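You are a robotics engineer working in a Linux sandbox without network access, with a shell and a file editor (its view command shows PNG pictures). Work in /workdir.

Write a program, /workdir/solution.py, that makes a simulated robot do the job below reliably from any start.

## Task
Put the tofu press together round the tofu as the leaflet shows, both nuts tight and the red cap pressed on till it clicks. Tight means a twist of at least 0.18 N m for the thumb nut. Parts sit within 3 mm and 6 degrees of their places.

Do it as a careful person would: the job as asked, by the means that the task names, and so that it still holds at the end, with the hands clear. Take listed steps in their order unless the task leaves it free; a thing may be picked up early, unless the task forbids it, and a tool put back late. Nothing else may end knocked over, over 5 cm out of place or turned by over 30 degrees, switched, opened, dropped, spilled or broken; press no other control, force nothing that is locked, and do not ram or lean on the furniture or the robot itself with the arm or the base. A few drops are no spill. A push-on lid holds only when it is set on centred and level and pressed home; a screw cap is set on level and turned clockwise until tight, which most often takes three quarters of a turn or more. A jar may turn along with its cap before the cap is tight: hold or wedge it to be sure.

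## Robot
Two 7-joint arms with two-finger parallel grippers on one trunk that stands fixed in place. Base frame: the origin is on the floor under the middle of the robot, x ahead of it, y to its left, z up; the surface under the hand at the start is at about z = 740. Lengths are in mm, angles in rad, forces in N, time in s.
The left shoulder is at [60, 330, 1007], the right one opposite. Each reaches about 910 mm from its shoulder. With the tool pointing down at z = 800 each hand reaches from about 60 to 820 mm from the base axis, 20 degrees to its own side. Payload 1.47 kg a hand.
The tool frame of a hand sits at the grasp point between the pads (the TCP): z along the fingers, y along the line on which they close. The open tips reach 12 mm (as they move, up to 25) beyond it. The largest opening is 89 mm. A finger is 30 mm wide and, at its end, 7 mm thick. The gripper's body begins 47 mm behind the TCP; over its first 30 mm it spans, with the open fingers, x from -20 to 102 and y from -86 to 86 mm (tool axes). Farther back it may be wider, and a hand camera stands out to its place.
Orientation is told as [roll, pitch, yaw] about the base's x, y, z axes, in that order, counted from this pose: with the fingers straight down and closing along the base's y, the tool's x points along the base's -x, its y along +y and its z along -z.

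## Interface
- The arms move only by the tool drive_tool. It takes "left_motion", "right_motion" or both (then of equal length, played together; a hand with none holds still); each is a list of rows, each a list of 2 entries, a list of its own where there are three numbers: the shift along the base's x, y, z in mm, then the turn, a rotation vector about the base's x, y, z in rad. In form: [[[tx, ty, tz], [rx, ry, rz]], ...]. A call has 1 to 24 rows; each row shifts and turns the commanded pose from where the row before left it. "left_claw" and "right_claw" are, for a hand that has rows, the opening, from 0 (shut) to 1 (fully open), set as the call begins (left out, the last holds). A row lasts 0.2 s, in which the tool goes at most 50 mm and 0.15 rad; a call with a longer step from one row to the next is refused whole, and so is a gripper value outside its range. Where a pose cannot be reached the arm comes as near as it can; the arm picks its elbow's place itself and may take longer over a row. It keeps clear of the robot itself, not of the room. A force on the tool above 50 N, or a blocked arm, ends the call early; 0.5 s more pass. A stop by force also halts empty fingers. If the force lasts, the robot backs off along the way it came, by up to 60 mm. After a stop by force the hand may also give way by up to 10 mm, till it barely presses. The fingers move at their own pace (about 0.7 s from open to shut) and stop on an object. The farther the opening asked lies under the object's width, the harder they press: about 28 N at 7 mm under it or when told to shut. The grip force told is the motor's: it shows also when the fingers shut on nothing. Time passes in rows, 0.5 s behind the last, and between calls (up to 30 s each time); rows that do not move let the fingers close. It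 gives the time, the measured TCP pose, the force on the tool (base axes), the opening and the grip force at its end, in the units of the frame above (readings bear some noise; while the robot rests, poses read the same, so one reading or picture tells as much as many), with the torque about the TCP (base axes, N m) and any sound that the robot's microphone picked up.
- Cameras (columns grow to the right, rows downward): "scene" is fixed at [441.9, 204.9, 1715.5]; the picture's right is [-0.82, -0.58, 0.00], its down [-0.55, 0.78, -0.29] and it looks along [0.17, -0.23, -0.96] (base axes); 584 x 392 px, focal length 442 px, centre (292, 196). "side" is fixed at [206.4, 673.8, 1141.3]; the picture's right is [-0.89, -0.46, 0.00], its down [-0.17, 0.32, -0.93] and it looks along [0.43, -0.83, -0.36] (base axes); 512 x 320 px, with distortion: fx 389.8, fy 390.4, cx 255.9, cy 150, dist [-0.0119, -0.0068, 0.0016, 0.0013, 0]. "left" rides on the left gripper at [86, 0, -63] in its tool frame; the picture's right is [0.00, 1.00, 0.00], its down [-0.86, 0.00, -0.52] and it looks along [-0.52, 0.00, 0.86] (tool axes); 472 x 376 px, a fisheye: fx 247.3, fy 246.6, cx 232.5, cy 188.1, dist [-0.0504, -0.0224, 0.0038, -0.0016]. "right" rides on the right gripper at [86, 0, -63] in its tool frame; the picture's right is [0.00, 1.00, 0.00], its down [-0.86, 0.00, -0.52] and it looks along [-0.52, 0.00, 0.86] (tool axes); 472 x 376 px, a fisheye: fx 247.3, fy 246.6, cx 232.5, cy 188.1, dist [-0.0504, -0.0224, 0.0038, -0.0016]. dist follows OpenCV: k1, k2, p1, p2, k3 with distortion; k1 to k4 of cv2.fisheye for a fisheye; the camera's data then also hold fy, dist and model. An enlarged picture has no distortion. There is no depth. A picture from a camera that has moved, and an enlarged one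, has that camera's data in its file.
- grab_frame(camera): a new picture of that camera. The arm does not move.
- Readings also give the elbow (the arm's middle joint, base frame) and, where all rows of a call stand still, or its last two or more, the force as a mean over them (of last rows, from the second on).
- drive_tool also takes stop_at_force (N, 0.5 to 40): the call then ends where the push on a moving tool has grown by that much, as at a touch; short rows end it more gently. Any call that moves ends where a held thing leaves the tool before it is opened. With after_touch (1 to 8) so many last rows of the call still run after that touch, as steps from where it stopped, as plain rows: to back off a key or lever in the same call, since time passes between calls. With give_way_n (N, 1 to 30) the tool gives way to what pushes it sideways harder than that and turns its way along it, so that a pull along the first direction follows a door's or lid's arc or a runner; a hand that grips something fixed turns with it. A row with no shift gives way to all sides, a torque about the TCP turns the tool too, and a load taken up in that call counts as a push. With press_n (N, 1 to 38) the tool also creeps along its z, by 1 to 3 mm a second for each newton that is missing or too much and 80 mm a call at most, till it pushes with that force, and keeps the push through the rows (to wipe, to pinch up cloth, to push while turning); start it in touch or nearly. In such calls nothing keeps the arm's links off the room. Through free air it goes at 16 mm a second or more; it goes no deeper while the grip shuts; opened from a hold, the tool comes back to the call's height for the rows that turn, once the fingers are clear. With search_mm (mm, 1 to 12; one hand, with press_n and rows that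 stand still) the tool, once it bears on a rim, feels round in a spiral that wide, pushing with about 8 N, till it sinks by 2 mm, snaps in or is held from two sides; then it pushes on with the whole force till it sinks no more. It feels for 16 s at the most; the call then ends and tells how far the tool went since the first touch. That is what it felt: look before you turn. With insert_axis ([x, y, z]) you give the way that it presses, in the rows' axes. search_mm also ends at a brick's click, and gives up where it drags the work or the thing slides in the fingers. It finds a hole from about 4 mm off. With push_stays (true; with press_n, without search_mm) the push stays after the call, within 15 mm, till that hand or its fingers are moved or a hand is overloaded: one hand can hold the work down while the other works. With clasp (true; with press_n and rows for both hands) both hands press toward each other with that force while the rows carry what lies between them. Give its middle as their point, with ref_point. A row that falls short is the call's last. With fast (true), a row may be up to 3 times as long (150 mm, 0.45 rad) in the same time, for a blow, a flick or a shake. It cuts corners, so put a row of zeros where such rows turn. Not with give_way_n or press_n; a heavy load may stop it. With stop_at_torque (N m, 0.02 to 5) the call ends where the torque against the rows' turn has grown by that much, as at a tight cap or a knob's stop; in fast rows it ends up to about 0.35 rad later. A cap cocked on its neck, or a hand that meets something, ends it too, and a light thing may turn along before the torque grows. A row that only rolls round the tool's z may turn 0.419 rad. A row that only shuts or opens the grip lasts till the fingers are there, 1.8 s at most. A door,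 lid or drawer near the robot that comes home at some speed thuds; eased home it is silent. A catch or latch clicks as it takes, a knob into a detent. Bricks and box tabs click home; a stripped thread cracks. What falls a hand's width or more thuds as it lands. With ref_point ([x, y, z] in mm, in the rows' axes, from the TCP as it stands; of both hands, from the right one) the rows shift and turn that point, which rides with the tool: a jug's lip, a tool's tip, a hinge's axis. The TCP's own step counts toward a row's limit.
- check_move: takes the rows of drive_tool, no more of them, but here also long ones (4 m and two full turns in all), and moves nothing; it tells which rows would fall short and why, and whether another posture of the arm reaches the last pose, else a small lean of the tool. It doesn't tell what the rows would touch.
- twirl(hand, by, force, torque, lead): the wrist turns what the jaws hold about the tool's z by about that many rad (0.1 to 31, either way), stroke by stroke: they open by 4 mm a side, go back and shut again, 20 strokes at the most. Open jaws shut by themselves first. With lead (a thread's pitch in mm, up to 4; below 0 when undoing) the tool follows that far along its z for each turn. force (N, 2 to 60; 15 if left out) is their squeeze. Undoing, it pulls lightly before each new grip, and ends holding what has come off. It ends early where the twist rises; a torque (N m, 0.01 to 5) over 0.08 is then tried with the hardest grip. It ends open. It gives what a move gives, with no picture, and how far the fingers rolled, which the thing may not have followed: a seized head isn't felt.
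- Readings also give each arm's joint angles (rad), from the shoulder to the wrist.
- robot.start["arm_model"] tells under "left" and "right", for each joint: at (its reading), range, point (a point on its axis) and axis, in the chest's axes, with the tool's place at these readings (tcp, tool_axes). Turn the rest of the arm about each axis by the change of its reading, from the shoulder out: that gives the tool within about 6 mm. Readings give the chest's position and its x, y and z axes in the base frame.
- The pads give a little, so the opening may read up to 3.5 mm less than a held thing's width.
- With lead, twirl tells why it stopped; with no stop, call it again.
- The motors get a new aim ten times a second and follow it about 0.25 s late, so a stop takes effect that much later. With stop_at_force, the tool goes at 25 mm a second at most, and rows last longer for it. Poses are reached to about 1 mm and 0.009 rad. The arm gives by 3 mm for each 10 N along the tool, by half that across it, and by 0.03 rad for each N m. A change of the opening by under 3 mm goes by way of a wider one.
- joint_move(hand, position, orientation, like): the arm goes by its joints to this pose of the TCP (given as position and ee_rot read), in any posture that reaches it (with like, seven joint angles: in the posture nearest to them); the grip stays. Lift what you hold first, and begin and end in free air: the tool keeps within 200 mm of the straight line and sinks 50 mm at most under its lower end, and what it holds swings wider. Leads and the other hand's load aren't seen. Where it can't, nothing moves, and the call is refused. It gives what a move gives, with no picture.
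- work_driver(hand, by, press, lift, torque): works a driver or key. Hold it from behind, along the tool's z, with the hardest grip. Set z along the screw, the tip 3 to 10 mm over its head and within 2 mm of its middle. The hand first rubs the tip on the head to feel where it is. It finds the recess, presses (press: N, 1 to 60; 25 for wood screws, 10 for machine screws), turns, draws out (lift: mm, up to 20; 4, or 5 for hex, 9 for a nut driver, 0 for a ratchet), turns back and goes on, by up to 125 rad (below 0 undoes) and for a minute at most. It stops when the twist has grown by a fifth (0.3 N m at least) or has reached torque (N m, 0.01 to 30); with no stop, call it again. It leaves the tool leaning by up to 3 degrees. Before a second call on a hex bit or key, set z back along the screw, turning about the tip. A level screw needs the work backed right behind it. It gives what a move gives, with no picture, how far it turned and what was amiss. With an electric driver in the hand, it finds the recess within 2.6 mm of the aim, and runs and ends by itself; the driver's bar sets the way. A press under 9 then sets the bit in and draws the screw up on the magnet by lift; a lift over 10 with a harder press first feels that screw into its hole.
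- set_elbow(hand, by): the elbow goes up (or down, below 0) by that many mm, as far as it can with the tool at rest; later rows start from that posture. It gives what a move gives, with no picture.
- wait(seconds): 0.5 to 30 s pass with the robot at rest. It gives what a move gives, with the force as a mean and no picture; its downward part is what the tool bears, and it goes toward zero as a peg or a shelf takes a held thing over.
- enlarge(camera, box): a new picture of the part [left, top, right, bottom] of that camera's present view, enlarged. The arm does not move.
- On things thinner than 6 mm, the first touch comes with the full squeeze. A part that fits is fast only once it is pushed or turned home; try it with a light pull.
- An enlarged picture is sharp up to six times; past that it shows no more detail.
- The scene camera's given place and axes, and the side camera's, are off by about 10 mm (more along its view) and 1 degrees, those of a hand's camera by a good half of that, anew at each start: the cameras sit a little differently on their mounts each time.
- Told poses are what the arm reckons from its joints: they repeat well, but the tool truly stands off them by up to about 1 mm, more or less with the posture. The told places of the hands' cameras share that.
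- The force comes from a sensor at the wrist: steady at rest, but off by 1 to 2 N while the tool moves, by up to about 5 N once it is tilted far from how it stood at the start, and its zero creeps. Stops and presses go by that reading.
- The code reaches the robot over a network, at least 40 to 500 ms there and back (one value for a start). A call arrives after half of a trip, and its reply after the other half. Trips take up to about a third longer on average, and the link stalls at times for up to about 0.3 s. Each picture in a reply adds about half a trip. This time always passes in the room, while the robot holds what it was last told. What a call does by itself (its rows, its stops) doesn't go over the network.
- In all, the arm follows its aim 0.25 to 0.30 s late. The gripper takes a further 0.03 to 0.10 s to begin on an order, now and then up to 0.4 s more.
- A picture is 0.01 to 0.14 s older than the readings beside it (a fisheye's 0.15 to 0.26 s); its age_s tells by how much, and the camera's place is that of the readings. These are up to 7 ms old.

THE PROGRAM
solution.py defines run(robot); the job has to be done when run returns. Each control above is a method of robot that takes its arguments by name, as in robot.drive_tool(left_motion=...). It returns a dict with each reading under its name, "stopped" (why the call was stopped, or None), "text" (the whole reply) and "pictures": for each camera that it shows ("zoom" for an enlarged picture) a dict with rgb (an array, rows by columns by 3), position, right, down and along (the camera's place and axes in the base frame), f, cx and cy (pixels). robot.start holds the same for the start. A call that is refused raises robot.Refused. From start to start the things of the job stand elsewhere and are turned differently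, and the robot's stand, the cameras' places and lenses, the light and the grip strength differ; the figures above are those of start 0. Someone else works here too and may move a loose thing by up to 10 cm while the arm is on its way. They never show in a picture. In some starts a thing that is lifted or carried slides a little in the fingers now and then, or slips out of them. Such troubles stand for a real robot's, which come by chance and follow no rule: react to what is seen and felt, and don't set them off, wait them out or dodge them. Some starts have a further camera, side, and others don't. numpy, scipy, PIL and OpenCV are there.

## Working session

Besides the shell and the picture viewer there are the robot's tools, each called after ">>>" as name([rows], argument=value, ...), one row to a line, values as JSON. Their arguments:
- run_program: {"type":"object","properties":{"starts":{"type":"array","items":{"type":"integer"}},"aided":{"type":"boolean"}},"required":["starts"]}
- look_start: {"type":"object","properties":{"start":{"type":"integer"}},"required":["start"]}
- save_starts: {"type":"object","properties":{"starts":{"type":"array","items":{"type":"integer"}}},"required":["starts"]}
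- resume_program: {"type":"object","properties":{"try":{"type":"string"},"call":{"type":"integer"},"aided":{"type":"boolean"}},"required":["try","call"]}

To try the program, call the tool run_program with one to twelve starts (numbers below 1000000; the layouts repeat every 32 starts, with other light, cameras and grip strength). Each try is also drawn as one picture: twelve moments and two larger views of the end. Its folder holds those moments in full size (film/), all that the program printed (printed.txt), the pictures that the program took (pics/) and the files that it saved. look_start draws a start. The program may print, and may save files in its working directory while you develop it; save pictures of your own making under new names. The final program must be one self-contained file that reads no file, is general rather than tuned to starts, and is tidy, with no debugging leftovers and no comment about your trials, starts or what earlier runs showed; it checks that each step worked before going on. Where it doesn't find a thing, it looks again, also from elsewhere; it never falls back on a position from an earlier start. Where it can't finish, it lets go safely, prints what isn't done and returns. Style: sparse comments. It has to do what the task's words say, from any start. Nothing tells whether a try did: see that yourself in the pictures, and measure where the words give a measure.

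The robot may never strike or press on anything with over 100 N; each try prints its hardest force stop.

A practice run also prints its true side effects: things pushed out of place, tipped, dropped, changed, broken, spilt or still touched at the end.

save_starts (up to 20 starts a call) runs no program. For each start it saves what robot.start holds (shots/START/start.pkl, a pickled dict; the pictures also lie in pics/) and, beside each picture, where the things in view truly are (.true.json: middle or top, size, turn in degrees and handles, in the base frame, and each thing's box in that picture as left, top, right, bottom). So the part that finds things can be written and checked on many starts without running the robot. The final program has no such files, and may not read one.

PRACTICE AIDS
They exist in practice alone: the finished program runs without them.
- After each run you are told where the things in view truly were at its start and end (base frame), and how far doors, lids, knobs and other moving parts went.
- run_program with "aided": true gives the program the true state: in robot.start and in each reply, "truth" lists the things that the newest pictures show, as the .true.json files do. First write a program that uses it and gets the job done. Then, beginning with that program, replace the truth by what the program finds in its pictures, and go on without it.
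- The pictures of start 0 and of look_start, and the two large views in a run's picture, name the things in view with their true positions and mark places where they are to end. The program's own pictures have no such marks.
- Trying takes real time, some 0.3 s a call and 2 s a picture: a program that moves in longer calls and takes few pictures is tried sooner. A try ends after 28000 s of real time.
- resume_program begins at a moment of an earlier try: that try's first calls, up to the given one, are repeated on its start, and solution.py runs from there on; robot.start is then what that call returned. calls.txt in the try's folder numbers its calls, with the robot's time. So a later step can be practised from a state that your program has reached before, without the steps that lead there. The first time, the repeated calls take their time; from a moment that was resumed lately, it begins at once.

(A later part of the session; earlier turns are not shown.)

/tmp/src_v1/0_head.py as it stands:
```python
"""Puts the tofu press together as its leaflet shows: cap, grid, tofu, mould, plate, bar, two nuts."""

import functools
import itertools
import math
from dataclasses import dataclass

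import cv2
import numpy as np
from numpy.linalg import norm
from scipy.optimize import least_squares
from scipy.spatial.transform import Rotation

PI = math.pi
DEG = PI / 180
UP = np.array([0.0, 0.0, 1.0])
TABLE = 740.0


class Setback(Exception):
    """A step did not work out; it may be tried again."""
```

```bash
cd /workdir && cat src/0_head.py src/a_geom.py src/b_parts.py src/d_arm.py
```

```text
"""Puts the tofu press together as its leaflet shows: cap, grid, tofu, mould, plate, bar, two nuts."""

import collections
import contextlib
import functools
import itertools
import math
from dataclasses import dataclass

import cv2
import numpy as np
from numpy.linalg import norm
from scipy import ndimage
from scipy.optimize import least_squares
from scipy.spatial.transform import Rotation

PI = math.pi
DEG = PI / 180
UP = np.array([0.0, 0.0, 1.0])
TABLE = 740.0


class Setback(Exception):
    """A step did not work out; it may be tried again."""


# ---------------------------------------------------------------- geometry

def frame(xyz=(0, 0, 0), rotvec=(0, 0, 0)):
    T = np.eye(4)
    T[:3, :3] = cv2.Rodrigues(np.array(rotvec, float))[0]
    T[:3, 3] = xyz
    return T


def flat(x, y, z, yaw=0.0):
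    return frame((x, y, z), (0, 0, yaw))


def inv(T):
    out = np.eye(4)
    out[:3, :3] = T[:3, :3].T
    out[:3, 3] = -T[:3, :3].T @ T[:3, 3]
    return out


def apply(T, points):
    return np.asarray(points, float) @ T[:3, :3].T + T[:3, 3]


def shifted(T, by):
    out = T.copy()
    out[:3, 3] += by
    return out


def raised(T, dz):
    return shifted(T, (0, 0, dz))


def turned(T, rotvec, about):
    return frame(about, rotvec) @ shifted(T, np.negative(about))


def turn_of(T):
    return Rotation.from_matrix(T[:3, :3]).as_rotvec()


def yaw_of(T):
    return math.atan2(T[1, 0], T[0, 0])


def tilt_of(T):
    return math.acos(np.clip(T[2, 2], -1, 1))


def wrap(angle, period=2 * PI):
    return (angle + period / 2) % period - period / 2


def unit(v):
    return v / np.maximum(norm(v, axis=-1, keepdims=True), 1e-9)


def rect(length, width, x=0.0, y=0.0, cut=0.0):
    a, b = length / 2, width / 2
    if cut:
        half = np.array([(a, cut - b), (a, b - cut), (a - cut, b), (cut - a, b)])
    else:
        half = np.array([(a, -b), (a, b)])
    return np.vstack([half, -half]) + (x, y)


def disc(diameter, x=0.0, y=0.0, sides=32):
    t = (np.arange(sides) + 0.5) * 2 * PI / sides
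    return np.c_[np.cos(t), np.sin(t)] * diameter / 2 / math.cos(PI / sides) + (x, y)


class Shape:
    """Convex solids, and points on the edges by which a camera can follow them."""

    def __init__(self, step=2.5):
        self.step = step
        self.solids, self.blocks, self.corners = [], [], []
        self.edges = np.zeros((0, 13))

    def edge(self, a, b, n1, n2, crease):
        count = max(1, int(norm(b - a) / self.step + 0.37))
        points = a + np.outer((np.arange(count) + 0.5) / count, b - a)
        rest = np.tile(np.r_[unit(b - a), n1, n2, crease], (count, 1))
        self.edges = np.vstack([self.edges, np.c_[points, rest]])

    def solid(self, *levels, crease=False, outline=True, opaque=True):
        """A solid through (outline, height) levels, from the bottom up."""
        rings = [np.c_[ring, np.full(len(ring), z)] for ring, z in levels]
        count = len(rings[0])
        faces = [np.tile(-UP, (count, 1))]
        faces += [unit(np.cross(np.roll(a, -1, 0) - a, b - a)) for a, b in zip(rings, rings[1:])]
        faces += [np.tile(UP, (count, 1))]
        for k, ring in enumerate(rings if outline else []):
            for i in range(count):
                self.edge(ring[i], ring[(i + 1) % count], faces[k][i], faces[k + 1][i], crease)
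                if k + 1 < len(rings):
                    self.edge(ring[i], rings[k + 1][i], faces[k + 1][i - 1], faces[k + 1][i], False)
        if opaque:
            normals = np.vstack([-UP, *faces[1:-1], UP])
            through = np.vstack([rings[0][0], *rings[:-1], rings[-1][0]])
            self.solids.append((normals, (normals * through).sum(1)))
            self.blocks.append(np.vstack(rings))
        if outline:
            self.corners.append(np.vstack(rings))
        return self

    def prism(self, ring, bottom, top, **options):
        return self.solid((ring, bottom), (ring, top), **options)

    def mark(self, ring, z, facing=1):
        """The rim of a hole in a level face."""
        ring = np.c_[ring, np.full(len(ring), z)]
        for a, b in zip(ring, np.roll(ring, -1, 0)):
            self.edge(a, b, UP * facing, UP * facing, True)
        return self

    def hides(self, points, eye, grow):
        hidden = np.zeros(len(points), bool)
        for normals, offsets in self.solids:
            room = offsets + grow - points @ normals.T
            rate = (eye - points) @ normals.T
            rate[np.abs(rate) < 1e-9] = 1e-9
            t = room / rate
            enter = np.maximum(np.where(rate < 0, t, 0).max(1), 0)
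            leave = np.minimum(np.where(rate > 0, t, 1).min(1), 1)
            hidden |= enter < leave
        return hidden

    def facing(self, eye):
        """Indices of the edge points that show from the eye."""
        e = self.edges
        ray = unit(eye - e[:, :3])
        a, b = (ray * e[:, 6:9]).sum(1), (ray * e[:, 9:12]).sum(1)
        index = np.flatnonzero((a * b < 0) | ((np.minimum(a, b) > 0.1) & (e[:, 12] > 0)))
        return index[~self.hides(e[index, :3], eye, -0.05)]


class Boxes:
    """Boxes (x0, x1, y0, y1, z0, z1) that stand for a body when clearances are reckoned."""

    def __init__(self, *boxes):
        limits = np.array(boxes, float).reshape(-1, 3, 2)
        self.middle, self.half = limits.mean(2), (limits[..., 1] - limits[..., 0]) / 2
        self.corners = np.array([list(itertools.product(*box)) for box in limits])
        self.points = np.vstack([np.linspace(a, b, int(norm(b - a) / 7) + 2) for box in self.corners
                                 for a, b in itertools.combinations(box, 2) if (a != b).sum() == 1])
        self.centre = (self.points.min(0) + self.points.max(0)) / 2
        self.radius = norm(self.points - self.centre, axis=1).max()

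    def lowest(self, pose):
        return apply(pose, self.corners)[..., 2].min()

    def distance(self, points):
        out = np.abs(points[:, None] - self.middle) - self.half
        return (norm(np.maximum(out, 0), axis=2) + np.minimum(out.max(2), 0)).min()

    def gap(self, other, relative):
        """Distance to another body that stands at the given pose relative to this one."""
        far = self.distance(apply(relative, [other.centre])) - other.radius
        if far > 60:
            return far
        return min(self.distance(apply(relative, other.points)),
                   other.distance(apply(inv(relative), self.corners.reshape(-1, 3))))


# ---------------------------------------------------------------- the things

# A tone is log(red / green), log(blue / green), log(green).
# A colour is a range of tones, from in shade to in glare, less the tone of the table's wood; and a tolerance.
WOOD = 0.29, -0.29, 4.2
WHITE = (-0.27, 0.22, 0.6), (-0.28, 0.24, 1.15), (0.055, 0.05, 0.3)
CREAM = (-0.22, 0.09, 0.35), (-0.25, 0.14, 1.0), (0.045, 0.04, 0.35)
PAPER = (-0.28, 0.21, 0.95), (-0.28, 0.21, 1.05), (0.09, 0.10, 0.28)
GREEN = (-0.95, -0.35, -0.1), (-0.52, 0.02, 0.6), (0.10, 0.12, 1.0)
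ORANGE = (0.12, -1.3, -0.3), (0.05, -0.6, 0.0), (0.13, 0.13, 1.0)
TAN = (-0.02, -0.28, 0.15), (-0.12, -0.04, 0.7), (0.038, 0.045, 0.55)
GREY = (-0.24, 0.21, -0.9), (-0.31, 0.29, 0.15), (0.075, 0.085, 0.3)
DARK_GREY = (-0.24, 0.22, -1.1), (-0.29, 0.28, -0.3), (0.08, 0.08, 0.35)
RED = (0.8, 0.02, -0.7), (0.3, 0.16, 0.2), (0.11, 0.12, 1.1)
BLUE = (-0.55, 0.66, -0.1), (-0.37, 0.47, 0.3), (0.10, 0.08, 0.8)

POSTS = (-88.0, 8.0), (88.0, 8.0)
RECESS = 0.0, 8.0
SPOUT = 50.2, -48.1
STUD_TOP = 135.0
PITCH = 1.25
NUT_WIDTH = 31.4


def block(length, width, bottom, top, bevel):
    narrow, full = rect(length - 2 * bevel, width - 2 * bevel, cut=0.3 * bevel), rect(length, width, cut=bevel)
    return (narrow, bottom), (full, bottom + bevel), (full, top - bevel), (narrow, top)


def centred(length, width, bottom, top, x=0.0, y=0.0):
    return x - length / 2, x + length / 2, y - width / 2, y + width / 2, bottom, top


def base_shape():
    shape = Shape(4).solid(*block(219.8, 134.8, 0, 30, 1.1)).mark(disc(7, *SPOUT), 40)
    for post in POSTS:
        shape.prism(disc(14, *post, 16), 30, 111).prism(disc(8, *post, 16), 111, STUD_TOP)
    return shape


def grid_shape():
    shape = Shape().prism(rect(108, 49), 0, 16)
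    for slot in range(8):
        shape.mark(rect(3, 34, 12 * slot - 42), 16).mark(rect(3, 34, 12 * slot - 42), 0, -1)
    return shape


def mould_shape():
    shape = Shape().prism(rect(117, 58), 0, 58, crease=True, opaque=False).mark(rect(112, 53), 58)
    for side in (-1, 1):
        shape.prism(rect(117, 2.5, 0, 27.75 * side), 0, 58, outline=False)
        shape.prism(rect(2.5, 58, 57.25 * side, 0), 0, 58, outline=False)
    return shape


def plate_shape():
    handle = rect(60, 24, cut=3)
    return Shape().prism(rect(108, 49), 0, 8).solid((handle, 7), (handle, 32), (rect(56, 20, cut=2), 34))


def drilled(shape, diameter, top, *places):
    for x in places:
        shape.mark(disc(diameter, x), top).mark(disc(diameter, x), 0, -1)
    return shape


@dataclass(frozen=True)
class Stance:
    """A way in which a part can lie. Turns are rotation vectors in degrees."""
    grip: float                 # height of the finger tips over its foot
    turn: tuple = (0, 0, 0)     # from upright
    tip: tuple = None           # turned so and let go, it comes to lie nearer to upright


@dataclass(eq=False)
class Kind:
    name: str
    colour: tuple
    shape: Shape
    body: Boxes
    stances: tuple = (Stance(0),)
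    period: float = PI
    two_faced: bool = False     # it is the same upside down
    squeeze: float = 7.0        # how far under its width the fingers are told to shut
    slide: float = 0.0          # how far from its middle they may take it
    lean: float = 0.0

    def stance(self, pose):
        """The stance nearest to a pose, and the look-alike of that pose that goes with it."""
        rolls = np.arange(0, 6.28, self.period)
        twins = [turned(flat(0, 0, 0, roll), (over, 0, 0), self.body.centre)
                 for over in (0, PI)[:1 + self.two_faced] for roll in rolls]
        return min(((stance, pose @ twin) for stance in self.stances for twin in twins),
                   key=lambda item: round(tilt_of(item[1] @ frame(rotvec=-np.radians(item[0].turn))), 4))

    def resting(self, pose):
        """The pose shifted so that the thing's middle is over the origin and its foot at height 0."""
        return shifted(pose, -np.r_[apply(pose, self.body.centre)[:2], self.body.lowest(pose)])


OVER, SIDEWAYS, ENDWAYS = (180, 0, 0), (90, 0, 0), (0, 90, 0)

BASE = Kind("base", WHITE, base_shape(),
            Boxes(centred(220, 135, 0, 30), centred(10, 10, 30, 40, *SPOUT),
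                  *(centred(13, 13, 30, 111, *post) for post in POSTS),
                  *(centred(8, 8, 111, STUD_TOP, *post) for post in POSTS)), period=2 * PI)
GRID = Kind("grid", GREEN, grid_shape(), Boxes(centred(108, 49, 0, 16)),
            (Stance(7.5), Stance(37, SIDEWAYS, (45, 0, 0)), Stance(85, ENDWAYS, (0, 70, 0))), two_faced=True, slide=36)
TOFU = Kind("tofu", CREAM, Shape().solid(*block(104, 45, 0, 36, 2)), Boxes(centred(104, 45, 0, 36)),
            (Stance(10), Stance(29, SIDEWAYS, (55, 0, 0)), Stance(70, ENDWAYS, (0, 70, 0))),
            two_faced=True, squeeze=1.6, slide=8)
MOULD = Kind("mould", ORANGE, mould_shape(), Boxes(centred(117, 58, 0, 58)),
             (Stance(33), Stance(48, SIDEWAYS, (56, 0, 0)), Stance(85, ENDWAYS, (0, 70, 0))),
             two_faced=True, squeeze=6, slide=32)
PLATE = Kind("plate", GREEN, plate_shape(), Boxes(centred(108, 49, 0, 8), centred(60, 24, 8, 34)),
             (Stance(16), Stance(39, SIDEWAYS, (-45, 0, 0)), Stance(25, OVER, (38, 0, 0))), slide=20)
BAR = Kind("bar", TAN, drilled(Shape().prism(rect(205.8, 25.6), 0, 16), 9.4, 16, -88, 88),
           Boxes(centred(206, 26, 0, 16)), (Stance(3), Stance(17, SIDEWAYS, (45, 0, 0))), two_faced=True, slide=48)
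NUT = Kind("nut", GREY, drilled(Shape(1).prism(disc(NUT_WIDTH, sides=8), 6, 18).mark(disc(18), 0, -1)
                                .prism(disc(18, sides=16), 0, 6, outline=False), 8.5, 18, 0),
           Boxes(centred(NUT_WIDTH, NUT_WIDTH, 0, 18)),
           (Stance(6), Stance(3, ENDWAYS, (0, -75, 0)), Stance(2, OVER, (0, 80, 0))), period=PI / 4, slide=9)
CAP = Kind("cap", RED, Shape(1).solid((disc(20), 0), (disc(20), 18), (disc(16), 20)).mark(disc(12), 0, -1),
           Boxes(centred(20, 20, 0, 20)),
           (Stance(5), Stance(2, ENDWAYS, (0, -70, 0)), Stance(2, OVER, (0, 70, 0))), period=PI / 32, slide=10)
DISH = Kind("dish", BLUE, Shape(4).prism(rect(150, 95, cut=11), 0, 10), Boxes(centred(150, 95, 0, 10)))
LEAFLET = Kind("leaflet", PAPER, Shape(10).prism(rect(297, 420, 148.5), -3, 0),
               Boxes((0, 297, -210, 210, -60, 0)), period=2 * PI, lean=-62 * DEG)


# ---------------------------------------------------------------- the arms

DOWN = np.diag([-1.0, 1.0, -1.0, 1.0])
STILL = (0, 0, 0), (0, 0, 0)
WIDEST = 88.9
STRETCH = 641.0     # from shoulder to wrist, with some in reserve


def tip(width):
    """How far the fingers reach beyond the TCP at this opening."""
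    return math.sqrt(55 ** 2 - (width / 2 - 9) ** 2) - 30


@functools.lru_cache(None)
def hand_bodies(width):
    """The fingers, and the rest of the hand."""
    end, inner = tip(width), width / 2
    finger = [(-16, 16, inner, inner + thick, end - back, end - front)
              for thick, front, back in ((7, 0, 18), (14, 18, 40), (24, 40, 62))]
    knuckle = 60 + 0.3 * width
    return (Boxes(*finger, *((x0, x1, -y1, -y0, z0, z1) for x0, x1, y0, y1, z0, z1 in finger)),
            Boxes((-8, 8, -knuckle, knuckle, end - 100, end - 62), (-26, 26, -52, 52, -85, -47),
                  (-38, 38, -52, 52, -150, -85), (-56, -30, -17, 17, -122, -78), (74, 110, -17, 17, -96, -57),
                  (30, 80, -7, 7, -130, -85), (-48, 48, -48, 48, -290, -150)))


def swing_and_yaw(pose):
    axis = pose[:3, 2]
    swing = unit(np.cross(-UP, axis)) * math.acos(np.clip(-axis[2], -1, 1))
    return swing, yaw_of(frame(rotvec=-swing) @ pose @ DOWN)


def tool_pose(position, yaw, swing=(0, 0, 0)):
    return frame(position, swing) @ flat(0, 0, 0, yaw) @ DOWN


def rows_between(poses):
    return [(b[:3, 3] - a[:3, 3], turn_of(b @ inv(a))) for a, b in zip(poses, poses[1:])]


class Arm:
    def __init__(self, robot, name):
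        self.robot, self.name = robot, name
        self.side = 1 if name == "left" else -1
        self.shoulder = np.add(robot.start["chest position"], robot.start["arm_model"][name]["point"][0])
        self.camera = Camera(robot, name, (0.2, 0.21, 0.8, 0.91))
        self.load = self.held = None    # the thing in the fingers, and its pose in the tool's frame
        self.grasp = self.pose = None
        self.read(robot.start)

    def read(self, reply):
        def own(key):
            return np.array(reply[f"{self.name}_{key}"], float)
        pose = frame(own("position"), Rotation.from_euler("xyz", own("ee_rot")).as_rotvec()) @ DOWN
        if self.pose is not None:
            self.camera.mount = pose @ inv(self.pose) @ self.camera.mount
        self.pose, self.joints = pose, own("joint angles")
        self.force, self.twist, self.elbow = own("wrist_force"), own("moment")[2], own("elbow")
        self.width, self.squeeze = float(own("width")), float(own("grasp_force"))

    def bearing(self, point):
        return math.atan2(point[1] - self.shoulder[1], point[0] - self.shoulder[0])

    def winding(self, pose):
        """Roughly how far the last joint is from its lower stop at this pose."""
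        return self.side * (swing_and_yaw(pose)[1] - self.bearing(pose[:3, 3])) % (2 * PI)

    def upright(self, position, winding):
        return tool_pose(position, self.bearing(position) + self.side * winding)

    def wrist(self, pose):
        flange, axis = apply(pose, (0, 0, -247)), pose[:3, 2]
        inward = self.shoulder - flange
        return flange + 76 * unit(inward - axis * (inward @ axis))

    def slack(self, pose):
        return STRETCH - norm(self.wrist(pose) - self.shoulder)

    def reaches(self, pose, lift=0.0):
        return min(self.slack(pose), self.slack(raised(pose, lift))) > 0 and 0.3 < self.winding(pose) < 5.8

    def drawn_in(self, pose):
        for _ in range(100):
            if self.slack(pose) > 0:
                break
            pose = shifted(pose, 3 * unit((self.shoulder - pose[:3, 3]) * (1, 1, 0)))
        return pose

    def course(self, goal, start=None):
        """Poses on the straight way to the goal, turning the way that the last joint allows."""
        winding = self.winding(self.pose if start is None else start)
        if start is None:
            start, winding = self.pose, self.joints[6] + PI + wrap(winding - self.joints[6] - PI)
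        a, b = (np.r_[pose[:3, 3], self.bearing(pose[:3, 3]) + self.side * wound, swing_and_yaw(pose)[0]]
                for pose, wound in ((start, winding), (goal, self.winding(goal))))
        count = max(norm((b - a)[:3]) / 35, norm((b - a)[3:]) / 0.135)
        return [tool_pose(v[:3], v[3], v[4:]) for v in np.linspace(a, b, int(count) + 2)]

    def can_pass(self, *poses):
        way = [self.pose]
        for start, goal in zip((None, *poses), poses):
            way += self.course(goal, start)[:0:-10][::-1]
        try:
            reply = self.robot.check_move(**{f"{self.name}_motion": np.array(rows_between(way)).tolist()})
        except self.robot.Refused:
            return False
        return not any("fall short" in key for key in reply)

    def drive(self, rows, **options):
        reply = self.robot.drive_tool(**{f"{self.name}_motion": np.array(rows, float).tolist()}, **options)
        self.read(reply)
        stopped = reply["stopped"]
        if self.load and self.squeeze < 1:
            part = self.release()
            part.lose()
            raise Setback(f"the {part.kind.name} has slipped out of the {self.name} hand")
        if stopped and ("left the tool" in stopped or not any(key.startswith("stop_at") for key in options)):
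            raise Setback(f"the {self.name} hand was stopped: {stopped.split(';')[0]}")
        return reply

    def release(self):
        part, self.load = self.load, None
        part.pose = self.pose @ self.held
        return part

    def lift_elbow(self):
        """Keeps the elbow over the line from shoulder to wrist, and so away from the walls."""
        for _ in range(6):
            if abs(np.sin(self.joints[1:3]).prod()) < 0.2:
                break
            before = self.elbow
            self.read(self.robot.set_elbow(hand=self.name, by=200))
            if norm(self.elbow - before) < 3:
                break

    def unwind_shoulder(self):
        if abs(self.joints[2]) > PI / 2:
            like = self.joints * (0, -1, 0, 1, 0, 1, 1)
            like[0] = -self.side * self.bearing(self.pose[:3, 3])
            angles = Rotation.from_rotvec(turn_of(self.pose @ DOWN)).as_euler("xyz")
            with contextlib.suppress(self.robot.Refused):
                self.read(self.robot.joint_move(hand=self.name, position=self.pose[:3, 3].tolist(),
                                                orientation=angles.tolist(), like=like.tolist()))

    def sweep(self, poses):
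        """Follows a long way in legs, with the elbow kept up."""
        start = self.bearing(self.pose[:3, 3])
        for _, (*leg,) in itertools.groupby(poses, lambda pose: int((self.bearing(pose[:3, 3]) - start) / 0.3)):
            self.lift_elbow()
            self.follow(leg, rest=2 * (leg[-1] is poses[-1]))

    def follow(self, poses, rest=0):
        rows = []
        for shift, turn in rows_between([self.pose, *poses]):
            count = int(max(norm(shift) / 49, norm(turn) / 0.149)) + 1
            rows += [(shift / count, turn / count)] * count
        rows += [STILL] * rest
        for first in range(0, len(rows), 24):
            self.drive(rows[first:first + 24])

    def settle(self, goal, steps):
        """Comes down to the goal in steps, so that the scatter of the joints averages out."""
        self.follow([raised(goal, 2 * steps)], rest=2)
        for step in range(steps):
            (shift, turn), = rows_between([self.pose, raised(goal, 2 * (steps - step))])
            gain = 1 if norm(shift) > 2 else 1 / (step + 2)
            self.drive([(gain * shift - 2 * UP, gain * turn), STILL])
        if norm(goal[:3, 3] - self.pose[:3, 3]) > 3:
            raise Setback(f"the {self.name} hand falls short of its aim")

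    def feel(self, shift, force, step=1.0):
        """Goes that far, or till it meets this force."""
        count = int(norm(shift) / step) + 1
        for first in range(0, count, 24):
            reply = self.drive([(shift / count, (0, 0, 0))] * min(24, count - first), stop_at_force=force)
            if reply["stopped"]:
                break
        return reply

    def stroke(self, way=1):
        """How far the wrist can still roll clockwise, or the other way."""
        return 2.65 + way * self.side * self.joints[6]

    def spin(self, angle, lead=0.0, **options):
        """Rolls the upright hand clockwise. Tells whether it was stopped."""
        count = int(abs(angle) / 0.41) + 1
        row = -UP * lead * angle / count / (2 * PI), -UP * angle / count
        return bool(self.drive([row] * count, **options)["stopped"])

    def grip(self, width):
        self.drive([STILL], **{f"{self.name}_claw": float(np.clip(width / WIDEST, 0, 1))})

    def rise(self, height):
        self.follow([self.drawn_in(raised(self.pose, dz)) for dz in np.linspace(0, height, int(height / 30) + 2)[1:]], 2)

    def mask(self, view, own):
        """Leaves this arm out of account in a picture."""
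        fingers, rest = hand_bodies(round(self.width))
        view.cover(self.pose, fingers.corners, 1.5 if own and self.camera.calibrated else 8)
        if not own:
            view.cover(self.pose, rest.corners, 8)
            cube = np.array(list(itertools.product((-50, 50), repeat=3)))
            joints = self.shoulder, self.elbow, self.wrist(self.pose), apply(self.pose, (0, 0, -247))
            view.cover(np.eye(4), [np.vstack([a + cube, b + cube]) for a, b in zip(joints, joints[1:])], 8)
```

```bash
cd /workdir && cat src/c_vision.py src/e_table.py
```

```text
# ---------------------------------------------------------------- vision

def tones(image):
    log = np.log(np.asarray(image, np.float32) + 6)
    return np.dstack([log[..., 0] - log[..., 1], log[..., 2] - log[..., 1], log[..., 1]])


def usual_tone(tone, near, spread):
    alike = tone[norm((tone - near)[..., :2], axis=2) < spread]
    return np.median(alike, axis=0) if len(alike) else np.array(near)


def told_pose(picture):
    axes = Rotation.from_matrix(np.c_[picture["right"], picture["down"], picture["along"]])
    return frame(picture["position"], axes.as_rotvec())


class Camera:
    def __init__(self, robot, name, box=(0, 0, 1, 1)):
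        self.robot, self.name = robot, name
        first = robot.start["pictures"][name]
        self.focal, self.centre = first["f"], np.array([first["cx"], first["cy"]])
        self.size = np.array(first["rgb"].shape[1::-1])
        self.box = np.tile(self.size, 2) * box
        tone = tones(first["rgb"])
        self.wood = usual_tone(tone, usual_tone(tone, WOOD, 0.2), 0.1)
        self.mount, self.correction, self.calibrated = told_pose(first), np.eye(4), False

    def square(self, middle, half):
        half = np.clip(half, 32, self.size.min() / 2)
        middle = np.clip(middle, half, self.size - half)
        return np.r_[middle - half, middle + half]

    def fisheye_box(self, place, radius):
        ray = apply(inv(self.mount @ self.correction), place)
        return self.square(self.centre + self.focal * math.acos(unit(ray)[2]) * unit(ray[:2]),
                           self.focal * math.atan2(radius, norm(ray)))

    def look(self, box=None):
        box = (self.box if box is None else box).astype(int).tolist()
        return View(self.robot.enlarge(camera=self.name, box=box)["pictures"]["zoom"], self)


class View:
    """A picture without distortion, and the pose of the camera that took it."""

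    def __init__(self, picture, camera):
        self.image = cv2.GaussianBlur(np.asarray(picture["rgb"], np.float32), (0, 0), 0.8)
        self.mount = camera.mount
        self.pose = self.mount @ camera.correction @ inv(self.mount) @ told_pose(picture)
        self.focal = picture["f"]
        self.centre = np.array([picture["cx"], picture["cy"]]) - 0.5
        self.clear = np.pad(np.ones(np.array(self.image.shape[:2]) - 4, np.uint8), 2)
        self.grain = 2 + 1.5 * np.median(norm(self.image[:, 2:] - self.image[:, :-2], axis=2))
        tone = tones(self.image)
        self.tone = tone - np.r_[camera.wood[:2], usual_tone(tone, camera.wood, 0.15)[2]].astype(np.float32)

    def project(self, pose, points):
        q = apply(inv(self.pose) @ pose, points)
        return q[:, :2] / np.maximum(q[:, 2:], 5) * self.focal + self.centre

    def on_level(self, pixel, z):
        ray = self.pose[:3, :3] @ np.r_[(pixel - self.centre) / self.focal, 1]
        return self.pose[:3, 3] + ray * (z - self.pose[2, 3]) / min(ray[2], -0.05)

    def scale(self, point):
        """Pixels to the millimetre at a point."""
        return self.focal / max(apply(inv(self.pose), point)[2], 40)

    def shows(self, pixels):
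        return sample(self.clear, pixels[None], cv2.INTER_NEAREST)[0] > 0 if len(pixels) else np.zeros(0, bool)

    def cover(self, pose, solids, grow):
        """Leaves out of account what these convex solids hide."""
        for corners in solids:
            if apply(inv(self.pose) @ pose, corners)[:, 2].min() > 5:
                hull = cv2.convexHull(self.project(pose, corners).round().astype(np.int32))
                cv2.fillConvexPoly(self.clear, hull, 0)
                cv2.polylines(self.clear, [hull], True, 0, 1 + int(2 * grow * self.scale(apply(pose, corners[0]))))

    def likeness(self, colour):
        shade, glare, tolerance = np.array(colour, np.float32)
        tone, span = (self.tone - shade) / tolerance, (glare - shade) / tolerance
        nearest = np.clip(tone @ span / (span @ span), 0, 1)[..., None] * span
        return np.clip(2 - norm(tone - nearest, axis=2), 0, 1)


def sample(image, pixels, how=cv2.INTER_CUBIC):
    return cv2.remap(image, pixels.astype(np.float32), None, how)


def match(view, alike, kind, pose, turns, reach):
    """Turns and shifts a thing's silhouette to where it covers its colour best. Gives score and pose."""
    middle = np.vstack(kind.shape.corners).mean(0)
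    place = apply(pose, middle)
    size = norm(np.vstack(kind.shape.corners) - middle, axis=1).max() * view.scale(place)
    zoom, half, room = 36 / size, 56, int(reach * 36 / size) + 2
    origin = view.project(pose, [middle])[0]
    to_patch = np.c_[np.eye(2) * zoom, half + room - origin * zoom]
    patch = cv2.warpAffine((2 * alike - 1) * view.clear, to_patch, (2 * (half + room) + 1,) * 2)
    if kind in (MOULD, DISH):
        patch = cv2.morphologyEx(patch, cv2.MORPH_CLOSE, np.ones((27, 27)))
    best = -1.0, pose
    for turn in turns:
        trial = turned(pose, turn * UP, place)
        inside = np.zeros((2 * half + 1,) * 2, np.uint8)
        for corners in kind.shape.corners:
            outline = ((view.project(trial, corners) - origin) * zoom + half) * 16
            cv2.fillConvexPoly(inside, cv2.convexHull(outline.astype(np.int32)), 1, shift=4)
        around = cv2.dilate(inside, np.ones((11, 11))) - inside
        kernel = (inside / max(inside.sum(), 1) - around / max(around.sum(), 1)) / 2
        _, score, _, at = cv2.minMaxLoc(cv2.matchTemplate(patch, kernel.astype(np.float32), cv2.TM_CCORR))
        if score > best[0]:
            best = score, shifted(trial, view.on_level(origin + (np.array(at) - room) / zoom, place[2]) - place)
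    return best


def spot(view, kind, rest):
    """Where a thing that lies as in the pose rest may be in the picture: (score, pose), the best first."""
    alike = view.likeness(kind.colour)
    corners = apply(rest, np.vstack(kind.shape.corners))
    middle, extent = corners.mean(0), np.sort(np.ptp(corners[:, :2], axis=0))
    blobs = cv2.morphologyEx((alike > 0.5) * view.clear, cv2.MORPH_OPEN, np.ones((2, 2)))
    step = min(0.2, 0.8 * extent[0] / extent[1])
    found = []
    for left, top, width, height, area in cv2.connectedComponentsWithStats(blobs)[2][1:]:
        place = view.on_level(np.array([left + width / 2, top + height / 2]), middle[2])
        scale = view.scale(place)
        if area < 0.1 * extent.prod() * scale ** 2:
            continue
        reach = extent[1] * scale
        seeds = [np.linspace(start, start + span, 2 * int(1 + span / reach / 1.6) + 1)[1::2]
                 for start, span in ((left, width), (top, height))]
        for seed in itertools.product(*seeds) if len(seeds[0]) * len(seeds[1]) < 20 else []:
            place = view.on_level(np.array(seed), middle[2])
            if 200 < place[0] < 1150 and abs(place[1]) < 800:
                pose = shifted(rest, place - middle)
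                score, pose = match(view, alike, kind, pose, np.arange(0, kind.period, step), reach)
                if score > 0.25:
                    found.append(match(view, alike, kind, pose, np.arange(-4, 5) * 0.04, reach / 4))
    return sorted(found, key=lambda item: -item[0])


def slotted(view, pose):
    """Whether a green thing at this pose shows the slots of the grid."""
    along, across = np.meshgrid(np.arange(-48, 48), np.arange(-14, 15, 2))
    pixels = view.project(pose, np.c_[along.ravel(), across.ravel(), np.full(along.size, 16)])
    shown = view.shows(pixels)
    light = sample(view.tone, pixels[None])[0, shown, 2]
    return shown.any() and abs(np.mean((light - light.mean()) * np.exp(2j * PI * along.ravel()[shown] / 12))) > 0.03


def edge_offsets(view, shape, pose, reach, blockers=()):
    """For the edge points in sight: place, way across the edge, how far that way the picture has it, and if at all."""
    eye = apply(inv(pose), view.pose[:3, 3])
    edges = shape.edges[shape.facing(eye)]
    edges = edges[view.shows(view.project(pose, edges[:, :3]))]
    for other, at in blockers:
        into = inv(at) @ pose
        edges = edges[~other.hides(apply(into, edges[:, :3]), apply(into, eye), 0.8)]
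    points, along = edges[:, :3], edges[:, 3:6]
    across = unit(np.cross(points - eye, along))
    if not len(points):
        return points, across, np.zeros(0), np.zeros(0, bool)
    pixels = view.project(pose, points)
    sideways = view.project(pose, points + across) - pixels
    onward = unit(view.project(pose, points + along) - pixels)[:, None]
    normal = onward[..., ::-1] * (-0.8, 0.8)
    steps = np.linspace(-1, 1, 41)
    spans = np.maximum(reach, 2.5 / norm(sideways, axis=1))
    line = pixels[:, None] + sideways[:, None] * np.outer(spans, steps)[..., None]
    contrast = norm(sum(sample(view.image, line + k * onward + normal) - sample(view.image, line + k * onward - normal)
                        for k in (-1.5, 0, 1.5)), axis=2) / 3
    before, here, after = contrast[:, :-2], contrast[:, 1:-1], contrast[:, 2:]
    peaks = (here >= before) & (here > after) & (here > view.grain)
    best = np.arange(len(points)), (peaks * np.sqrt(here) * np.exp(-steps[1:-1] ** 2)).argmax(1)
    bend = np.minimum(before[best] - 2 * here[best] + after[best], -1e-6)
    offsets = spans * (steps[1:-1][best[1]] + 0.025 * np.clip((before[best] - after[best]) / bend, -1, 1))
    return points, across, offsets, peaks[best]


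def slopes(pose, points, across):
    """How the offsets change with a shift and a turn in the frame that the pose is given in."""
    across = across @ pose[:3, :3].T
    return np.c_[across, np.cross(apply(pose, points), across)]


def solve(rows, offsets, doubt, so_far, noise):
    """A least-squares step that passes over outliers and minds how much each unknown is in doubt."""
    prior = 2 / np.square(doubt)
    step = np.zeros(len(prior))
    for _ in range(6):
        weighted = rows / (1 + ((offsets - rows @ step) / noise) ** 2)[:, None] ** 2
        step = np.linalg.solve(weighted.T @ rows + np.diag(prior), weighted.T @ offsets - prior * so_far)
    return step


# How much in doubt the shifts (mm) and turns (rad) of a thing are.
LYING = 20, 20, 0.5, 0.002, 0.002, 0.5
LOOSE = 20, 20, 10, 0.02, 0.02, 0.5
AFAR = 20, 20, 30, 0.02, 0.02, 0.5
FALLEN = 5, 5, 5, 0.2, 0.2, 0.2
GRIPPED = 6, 0.5, 6, 0.01, 0.1, 0.02
PINCHED = 0.3, 0.3, 3, 0.005, 0.005, 0.005
STEADY = 0.3, 0.3, 0.2, 0.003, 0.003, 0.005


def refine(views, shape, pose, doubt, pivot, blockers):
    """Gives for each edge point in sight whether it agrees with its picture, and the pose."""
    moved = np.zeros(6)
    for span in np.geomspace(5, 1, 8):
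        points, across, offsets, seen = map(np.concatenate, zip(*(edge_offsets(view, shape, pose, span, blockers)
                                                                  for view in views)))
        if seen.sum() < 25:
            return np.zeros(len(seen) + 1, bool), pose
        step = solve(slopes(inv(pivot) @ pose, points, across)[seen], offsets[seen], doubt, moved, 0.4 * span)
        pose = pivot @ frame(step[:3], step[3:]) @ inv(pivot) @ pose
        moved += step
    return seen & (np.abs(offsets) < 0.3 * len(views) ** 0.5 + 0.5 / views[0].scale(pose[:3, 3])), pose


def fit(views, shape, guesses, doubt=LYING, pivot=None, blockers=()):
    """Lays a shape's edges on those in the pictures. Gives the share of them that agree, and the pose."""
    nudges = [n for n, d in zip(np.diag([7, 7, 7, 0.1, 0.1, 0.1]), doubt) if d > 0.7 * n.max()]
    best = 0.0, guesses[0]
    for nudge in [np.zeros(6), *nudges, *(-n for n in nudges)]:
        for guess in guesses:
            about = frame(guess[:3, 3]) if pivot is None else pivot
            start = about @ frame(nudge[:3], nudge[3:]) @ inv(about) @ guess
            agree, pose = refine(views, shape, start, doubt, about, blockers)
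            if agree.mean() > best[0] + 0.02:
                best = agree.mean(), pose
        if best[0] > 0.93:
            break
    return best


def fit_camera(sightings):
    """How a hand's camera truly sits, and where a thing on the table is, from (view, seen pose) pairs."""
    def unpack(x):
        return frame(x[:3], x[3:6]), flat(x[6], x[7], TABLE, x[8])

    def misses(x):
        correction, pose = unpack(x)
        errors = [inv(pose) @ view.mount @ correction @ inv(view.mount) @ seen for view, seen in sightings]
        return np.r_[x[:3] / 8, x[3:6] / 0.012, np.ravel([(e[:3, 3] / 0.5, turn_of(e) / 0.004) for e in errors])]

    first = sightings[0][1]
    result = least_squares(misses, np.r_[np.zeros(6), first[:2, 3], yaw_of(first)], x_scale="jac", loss="soft_l1")
    if np.abs(result.fun).max() > 8:
        raise Setback("the views of the base do not agree")
    return unpack(result.x)


def colour_votes(view, kind):
    """For each pixel: 1 if it has the thing's colour, -1 if it has not, 0 if it is left out of account."""
    return (2 * view.likeness(DARK_GREY if kind is NUT else kind.colour) - 1) * view.clear


def gather(views, kind, near):
    """The middle of the lump of a thing's colour on which several views agree, or None."""
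    step, radius = 6, kind.body.radius
    points = np.mgrid[-180:181:step, -180:181:step, 6:160:step].transpose(1, 2, 3, 0) + (*near[:2], TABLE)
    votes = sum(sample(colour_votes(view, kind), view.project(np.eye(4), points.reshape(-1, 3))
                       .reshape(len(points), -1, 2), cv2.INTER_LINEAR) for view in views)
    filled = np.clip(votes.reshape(points.shape[:3]) - 1, 0, None)
    inner, outer = (ndimage.gaussian_filter(filled, k * radius / step, mode="constant") for k in (0.5, 1.2))
    middle = points.reshape(-1, 3)[(inner - 1.5 * outer).argmax()]
    lump = filled * (norm(points - middle, axis=3) < 1.4 * radius)
    return np.tensordot(lump, points, 3) / lump.sum() if lump.sum() > radius else None


def tumbles(views, kind, middle, blockers):
    """Poses in any attitude in which a thing's silhouette covers its colour: (score, pose), the best first."""
    side, centre, radius = 80, kind.body.centre, kind.body.radius
    patches = []
    for view in views:
        pitch = 3 * radius * view.scale(middle) / side
        corner = view.project(np.eye(4), [middle])[0] - pitch * side / 2
        pixels = corner + pitch * np.dstack(np.meshgrid(range(side), range(side)))
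        votes = sample(cv2.GaussianBlur(colour_votes(view, kind), (0, 0), pitch / 3), pixels, cv2.INTER_LINEAR)
        rays = np.c_[pixels.reshape(-1, 2) - view.centre, np.full(side * side, view.focal)]
        for other, at in blockers:
            into = inv(at) @ view.pose
            hidden = other.hides(apply(into, rays / view.scale(middle)), into[:3, 3], 0).reshape(side, side)
            votes[hidden & (votes < 0)] *= 0.3
        patches.append((view, corner, pitch, votes))
    total = sum(votes.clip(0).sum() for *_, votes in patches) + 1

    def rated(pose):
        score = 0
        for view, corner, pitch, votes in patches:
            inside = np.zeros((side, side), np.uint8)
            for corners in kind.shape.blocks:
                outline = (view.project(pose, corners) - corner) * 16 / pitch
                cv2.fillConvexPoly(inside, cv2.convexHull(outline.astype(np.int32)), 1, shift=4)
            score += (votes * inside).sum()
        return score / total, pose

    def best(items, count):
        return sorted(items, key=lambda item: -item[0])[:count]

    chance = np.random.default_rng(0)
    found = [rated(turned(frame(middle - centre), turn, middle)) for turn in Rotation.random(400, 0).as_rotvec()]
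    for count, spreads in ((40, np.geomspace(0.25, 0.08, 40)), (10, np.geomspace(0.12, 0.015, 120))):
        found = best(found, count)
        for spread, k in itertools.product(spreads, range(count)):
            shift, turn = chance.normal(0, spread, (2, 3)) * (chance.random((2, 3)) < 0.5)
            found[k], = best([found[k], rated(found[k][1] @ turned(frame(shift * radius / 2), 2 * turn, centre))], 1)
    return best(found, 10)


# ---------------------------------------------------------------- what lies where

@dataclass(eq=False)
class Thing:
    kind: Kind
    seat: np.ndarray = None     # its place on the base
    entry: float = 0.0          # how far over that place it may first touch
    pose: np.ndarray = None
    lost_at: np.ndarray = None
    mounted: bool = False
    fast: bool = False          # it has clicked, or is screwed tight

    def lose(self):
        self.lost_at, self.pose, self.mounted = apply(self.pose, self.kind.body.centre), None, False

    def lies_plainly(self):
        """Whether it lies upright on the table, for all that is known."""
        if self.pose is None:
            return self.lost_at is None
        return tilt_of(self.pose) < 0.06 + abs(self.kind.lean) and self.pose[2, 3] < TABLE + 8


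def differ(kind, a, b):
    """By how many millimetres and radians two poses of a thing differ."""
    change = inv(a) @ b
    return norm(change[:3, 3]), max(abs(wrap(yaw_of(change), kind.period)) * (kind.period >= PI), tilt_of(change))


class Table:
    def __init__(self, robot):
        self.arms = Arm(robot, "left"), Arm(robot, "right")
        self.scene = Camera(robot, "scene")
        self.leaflet, self.base, self.dish = Thing(LEAFLET), Thing(BASE), Thing(DISH)
        self.parts = [Thing(kind, flat(*place, height), entry) for kind, place, height, entry in (
            (CAP, SPOUT, 30, 10), (GRID, RECESS, 24, 6), (TOFU, RECESS, 40, 0), (MOULD, RECESS, 30, 46),
            (PLATE, RECESS, 76, 12), (BAR, RECESS, 111, 24), (NUT, POSTS[0], 127, 8), (NUT, POSTS[1], 127, 8))]

    def standing(self, *without):
        without += tuple(arm.load for arm in self.arms)
        return [thing for thing in (self.leaflet, self.base, self.dish, *self.parts)
                if thing.pose is not None and thing not in without]

    def on_base(self):
        return [part for part in self.standing(self.leaflet, self.base, self.dish)
                if part.kind.body.lowest(part.pose) > TABLE + 20
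                and norm(apply(inv(self.base.pose) @ part.pose, part.kind.body.centre)[:2] / (115, 72), np.inf) < 1]

    def on_seat(self, part):
        """Whether a part sits in its place; a cap or a nut may still have to be made fast."""
        seat = self.base.pose @ part.seat
        rise = np.clip(part.pose[2, 3] - seat[2, 3], 0, part.entry * (part.kind in (CAP, NUT)))
        shift, turn = differ(part.kind, raised(seat, rise), part.pose)
        return shift < 2.4 and turn < 4 * DEG

    def put(self, thing, pose):
        if thing is self.base and thing.pose is not None:
            for part in self.on_base():
                part.pose = pose @ inv(thing.pose) @ part.pose
        thing.pose, thing.lost_at = pose, None

    def pair_nuts(self):
        """Gives the left nut to the left stud."""
        a, b = self.parts[-2:]
        if all(nut.pose is not None and nut.lies_plainly() for nut in (a, b)):
            if (a.pose - b.pose)[1, 3] * (self.base.pose @ (a.seat - b.seat))[1, 3] < 0:
                a.seat, b.seat = b.seat, a.seat

    def gap(self, body, pose, *without):
        return min((thing.kind.body.gap(body, inv(thing.pose) @ pose) for thing in self.standing(*without)), default=99)

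    def neighbours(self, part, within):
        gaps = {other: other.kind.body.gap(part.kind.body, inv(other.pose) @ part.pose) for other in self.standing(part)}
        return sorted((other for other in gaps if gaps[other] < within), key=gaps.get)

    def room(self, arm, pose, width, *without):
        """Free space round hand and forearm. The fingers get by with a third as much."""
        fingers, rest = hand_bodies(round(width))
        if fingers.lowest(pose) < TABLE + 1:
            return 0
        wrist = arm.wrist(pose)
        forearm = wrist + np.outer((0, 70, 140), unit(arm.shoulder - wrist))
        return min(3 * self.gap(fingers, pose, *without), self.gap(rest, pose, *without),
                   rest.lowest(pose) - TABLE, wrist[2] - 70 - TABLE,
                   *(t.kind.body.distance(apply(inv(t.pose), forearm)) - 70 for t in self.standing(*without)))

    def skyline(self, cell, margin):
        """A map of how high things stand, indexed by x / cell and (y + 1000) / cell."""
        heights = np.zeros((2000 // cell,) * 2, np.float32)
        boxes = [box for thing in self.standing() for box in apply(thing.pose, thing.kind.body.corners)]
        for box in sorted(boxes, key=lambda box: box[:, 2].max()):
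            outline = ((box[:, 1::-1] + (1000, 0)) / cell).round().astype(np.int32)
            cv2.fillConvexPoly(heights, cv2.convexHull(outline), box[:, 2].max() - TABLE)
        return cv2.dilate(heights, cv2.getStructuringElement(cv2.MORPH_ELLIPSE, (2 * margin // cell + 1,) * 2))

    def look(self, camera, box=None):
        view = camera.look(box)
        for arm in self.arms:
            arm.mask(view, own=arm.camera is camera)
        return view

    def blockers(self, thing, guess=None):
        """(shape, pose) of all that may hide a thing. What is on the base goes along with a guess at its pose."""
        riding = self.on_base() if thing is self.base and thing.pose is not None else []
        return ([(other.kind.shape, guess @ inv(thing.pose) @ other.pose if other in riding else other.pose)
                 for other in self.standing(thing, self.dish, self.leaflet)]
                + [(arm.load.kind.shape, arm.pose @ arm.held) for arm in self.arms if arm.load])

    def measure(self, views, thing, guesses, doubt=LYING):
        return fit(views, thing.kind.shape, guesses, doubt, blockers=self.blockers(thing, guesses[0]))

    def follow(self, views, thing, least=0.8):
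        """Measures a thing anew if it shows about where it was."""
        share, pose = self.measure(views, thing, [thing.pose])
        if share > least:
            self.put(thing, pose)
        return share > least

    def candidates(self, view, thing):
        taken = [other.pose for other in self.standing(thing) if other.kind.colour is thing.kind.colour]
        poses = []
        for score, pose in spot(view, thing.kind, frame((0, 0, TABLE), (0, thing.kind.lean, 0))):
            if score > 0.35 and all(norm((pose - other)[:2, 3]) > 25 for other in poses + taken):
                poses.append(pose)
        if self.dish.pose is not None and thing in self.parts:
            poses = [raised(p, 4 * (DISH.body.distance(apply(inv(self.dish.pose), [p[:3, 3]])) < 3)) for p in poses]
        return poses[:3]

    def identify(self, view, thing, pose, doubt=LYING):
        """The exact pose of a thing that seems to be about there, or None if it is something else."""
        share, pose = self.measure([view], thing, [pose], doubt)
        if thing is self.base and share < 0.93:
            share, pose = max((self.measure([view], thing, [pose @ flat(0, 0, 0, turn)], doubt) for turn in (0, PI)),
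                              key=lambda item: item[0])
        if thing.kind.colour is GREEN and slotted(view, pose) != (thing.kind is GRID):
            return None
        return pose if share > (0.72 if thing is self.base else 0.65) else None

    def find(self, views, thing):
        """Looks for a thing in a hand's pictures."""
        if thing.pose is not None and self.follow(views, thing):
            return True
        for pose in self.candidates(views[0], thing) if thing.lies_plainly() else []:
            pose = self.identify(views[0], thing, pose)
            if pose is not None:
                self.put(thing, pose)
                return True
        return thing.pose is not None and self.follow(views, thing, 0.65)

    def close_up(self, view, kind, pose):
        pixels = view.project(pose, np.vstack(kind.shape.corners))
        box = self.scene.square((pixels.min(0) + pixels.max(0)) / 2, 0.6 * np.ptp(pixels, axis=0).max())
        return self.look(self.scene, box)

    def survey(self):
        """Brings all that the scene camera shows up to date. Gives the things that it saw."""
        view, seen = self.look(self.scene), []
        for thing in (self.leaflet, self.base, self.dish, *self.parts)[:None if self.scene.calibrated else 2]:
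            if thing.mounted or any(thing is arm.load for arm in self.arms):
                continue
            if thing.lies_plainly() and self.find_from_afar(view, thing):
                seen.append(thing)
            if thing.pose is not None and thing is not self.dish and (thing in seen or thing is self.leaflet):
                view.cover(thing.pose, thing.kind.shape.corners, 2)
        return seen

    def find_from_afar(self, view, thing):
        guesses = self.candidates(view, thing)
        for guess in guesses if thing.pose is not None else []:
            turn = wrap(yaw_of(guess) - yaw_of(thing.pose), PI)
            if norm((guess - thing.pose)[:2, 3]) < 14 and (abs(turn) < 0.15 or thing.kind.period < PI):
                return True
        if thing.pose is not None and view.shows(view.project(thing.pose, thing.kind.body.points)).mean() < 0.8:
            return False
        for guess in guesses:
            if thing in (self.leaflet, self.dish):
                pose = fit([view], thing.kind.shape, [guess])[1]
            else:
                pose = self.identify(self.close_up(view, thing.kind, guess), thing, guess, AFAR)
                if pose is None:
                    continue
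                pose = flat(*view.on_level(view.project(pose, [(0, 0, 0)])[0], guess[2, 3]), yaw_of(pose))
            self.put(thing, pose)
            return True
        return False

    def align_scene(self):
        """Corrects the scene camera's pose, so that it sees the base where a hand measured it."""
        view = self.look(self.scene)
        self.scene.calibrated = True
        for guess in self.candidates(view, self.base):
            guess = flat(*guess[:3, 3], yaw_of(self.base.pose))
            share, seen = fit([self.close_up(view, BASE, guess)], BASE.shape, [guess], AFAR)
            if share > 0.6:
                self.scene.correction = inv(view.mount) @ self.base.pose @ inv(seen) @ view.mount
                self.leaflet.pose = None
                return

    def without_lookalikes(self, views, part):
        """The views, with the other things that could pass for this part left out of account."""
        views = list(views)
        for view, other in itertools.product(views, self.standing(part)):
            if other is self.leaflet or other.kind.colour is part.kind.colour and (other.fast or not other.mounted):
                view.cover(other.pose, other.kind.shape.corners, 2)
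            elif other is self.base and part.kind is NUT:
                view.cover(other.pose, BASE.shape.corners[1:], 1)
        return views

    def patches(self, view, part):
        """Places where a picture shows a patch that could be this part, however it lies; the likeliest first."""
        view, = self.without_lookalikes([view], part)
        blobs = cv2.morphologyEx((colour_votes(view, part.kind) > 0).astype(np.uint8), cv2.MORPH_OPEN, np.ones((2, 2)))
        _, _, stats, middles = cv2.connectedComponentsWithStats(blobs)
        face, found = np.ptp(part.kind.body.points, axis=0)[:2].prod(), []
        for area, middle in zip(stats[1:, 4], middles[1:]):
            place = view.on_level(middle, TABLE + 20)
            size = area / view.scale(place) ** 2 / face
            if 0.12 < size < 2.5 and 220 < place[0] < 1000 and abs(place[1]) < 650:
                found.append((abs(math.log(size)) + (0 if part.lost_at is None else norm(place - part.lost_at) / 120), place))
        return [place for _, place in sorted(found, key=lambda item: item[0])][:3]

    def make_out(self, views, part, middle):
        """Finds how a part lies, whichever way up, from close views of it. Tells whether that worked."""
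        kind, centre, blockers, found = part.kind, part.kind.body.centre, self.blockers(part), []
        views = self.without_lookalikes(views, part)
        guesses = [pose for score, pose in tumbles(views, kind, middle, blockers) if score > 0.3]
        twists = (PI, 0, 0), (PI / 2, 0, 0), (-PI / 2, 0, 0), (0, 0, kind.period / 2)
        guesses += [pose @ turned(np.eye(4), twist, centre) for pose in guesses[:3] for twist in twists]
        guesses += [flat(*middle, k * kind.period / 3) @ frame(rotvec=(over, 0, 0)) @ frame(-centre)
                    for over in (0, PI) for k in range(3 * (kind.period < PI))]
        for guess in guesses:
            agree, pose = refine(views, kind.shape, guess, FALLEN, frame(apply(guess, centre)), blockers)
            afloat = abs(min(kind.body.lowest(pose) - TABLE, max(0, self.gap(kind.body, pose, part)))) > 3
            if agree.mean() > 0.68 + 0.15 * afloat:
                found.append(((agree.sum() - (~agree).sum()) / (1 + afloat), pose))
        if found:
            self.put(part, self.settled(part, max(found, key=lambda item: item[0])[1]))
        return bool(found)

    def settled(self, part, pose):
        """A measured pose, made level if it nearly is."""
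        stance, pose = part.kind.stance(pose)
        up = (pose @ frame(rotvec=-np.radians(stance.turn)))[:3, 2]
        if up[2] > math.cos(0.02 + 1.5 / part.kind.body.radius):
            pose = turned(pose, np.cross(up, UP), apply(pose, part.kind.body.centre))
            gap = part.kind.body.lowest(pose) - TABLE
            pose = raised(pose, -gap * (gap < 2.5))
        return pose
```

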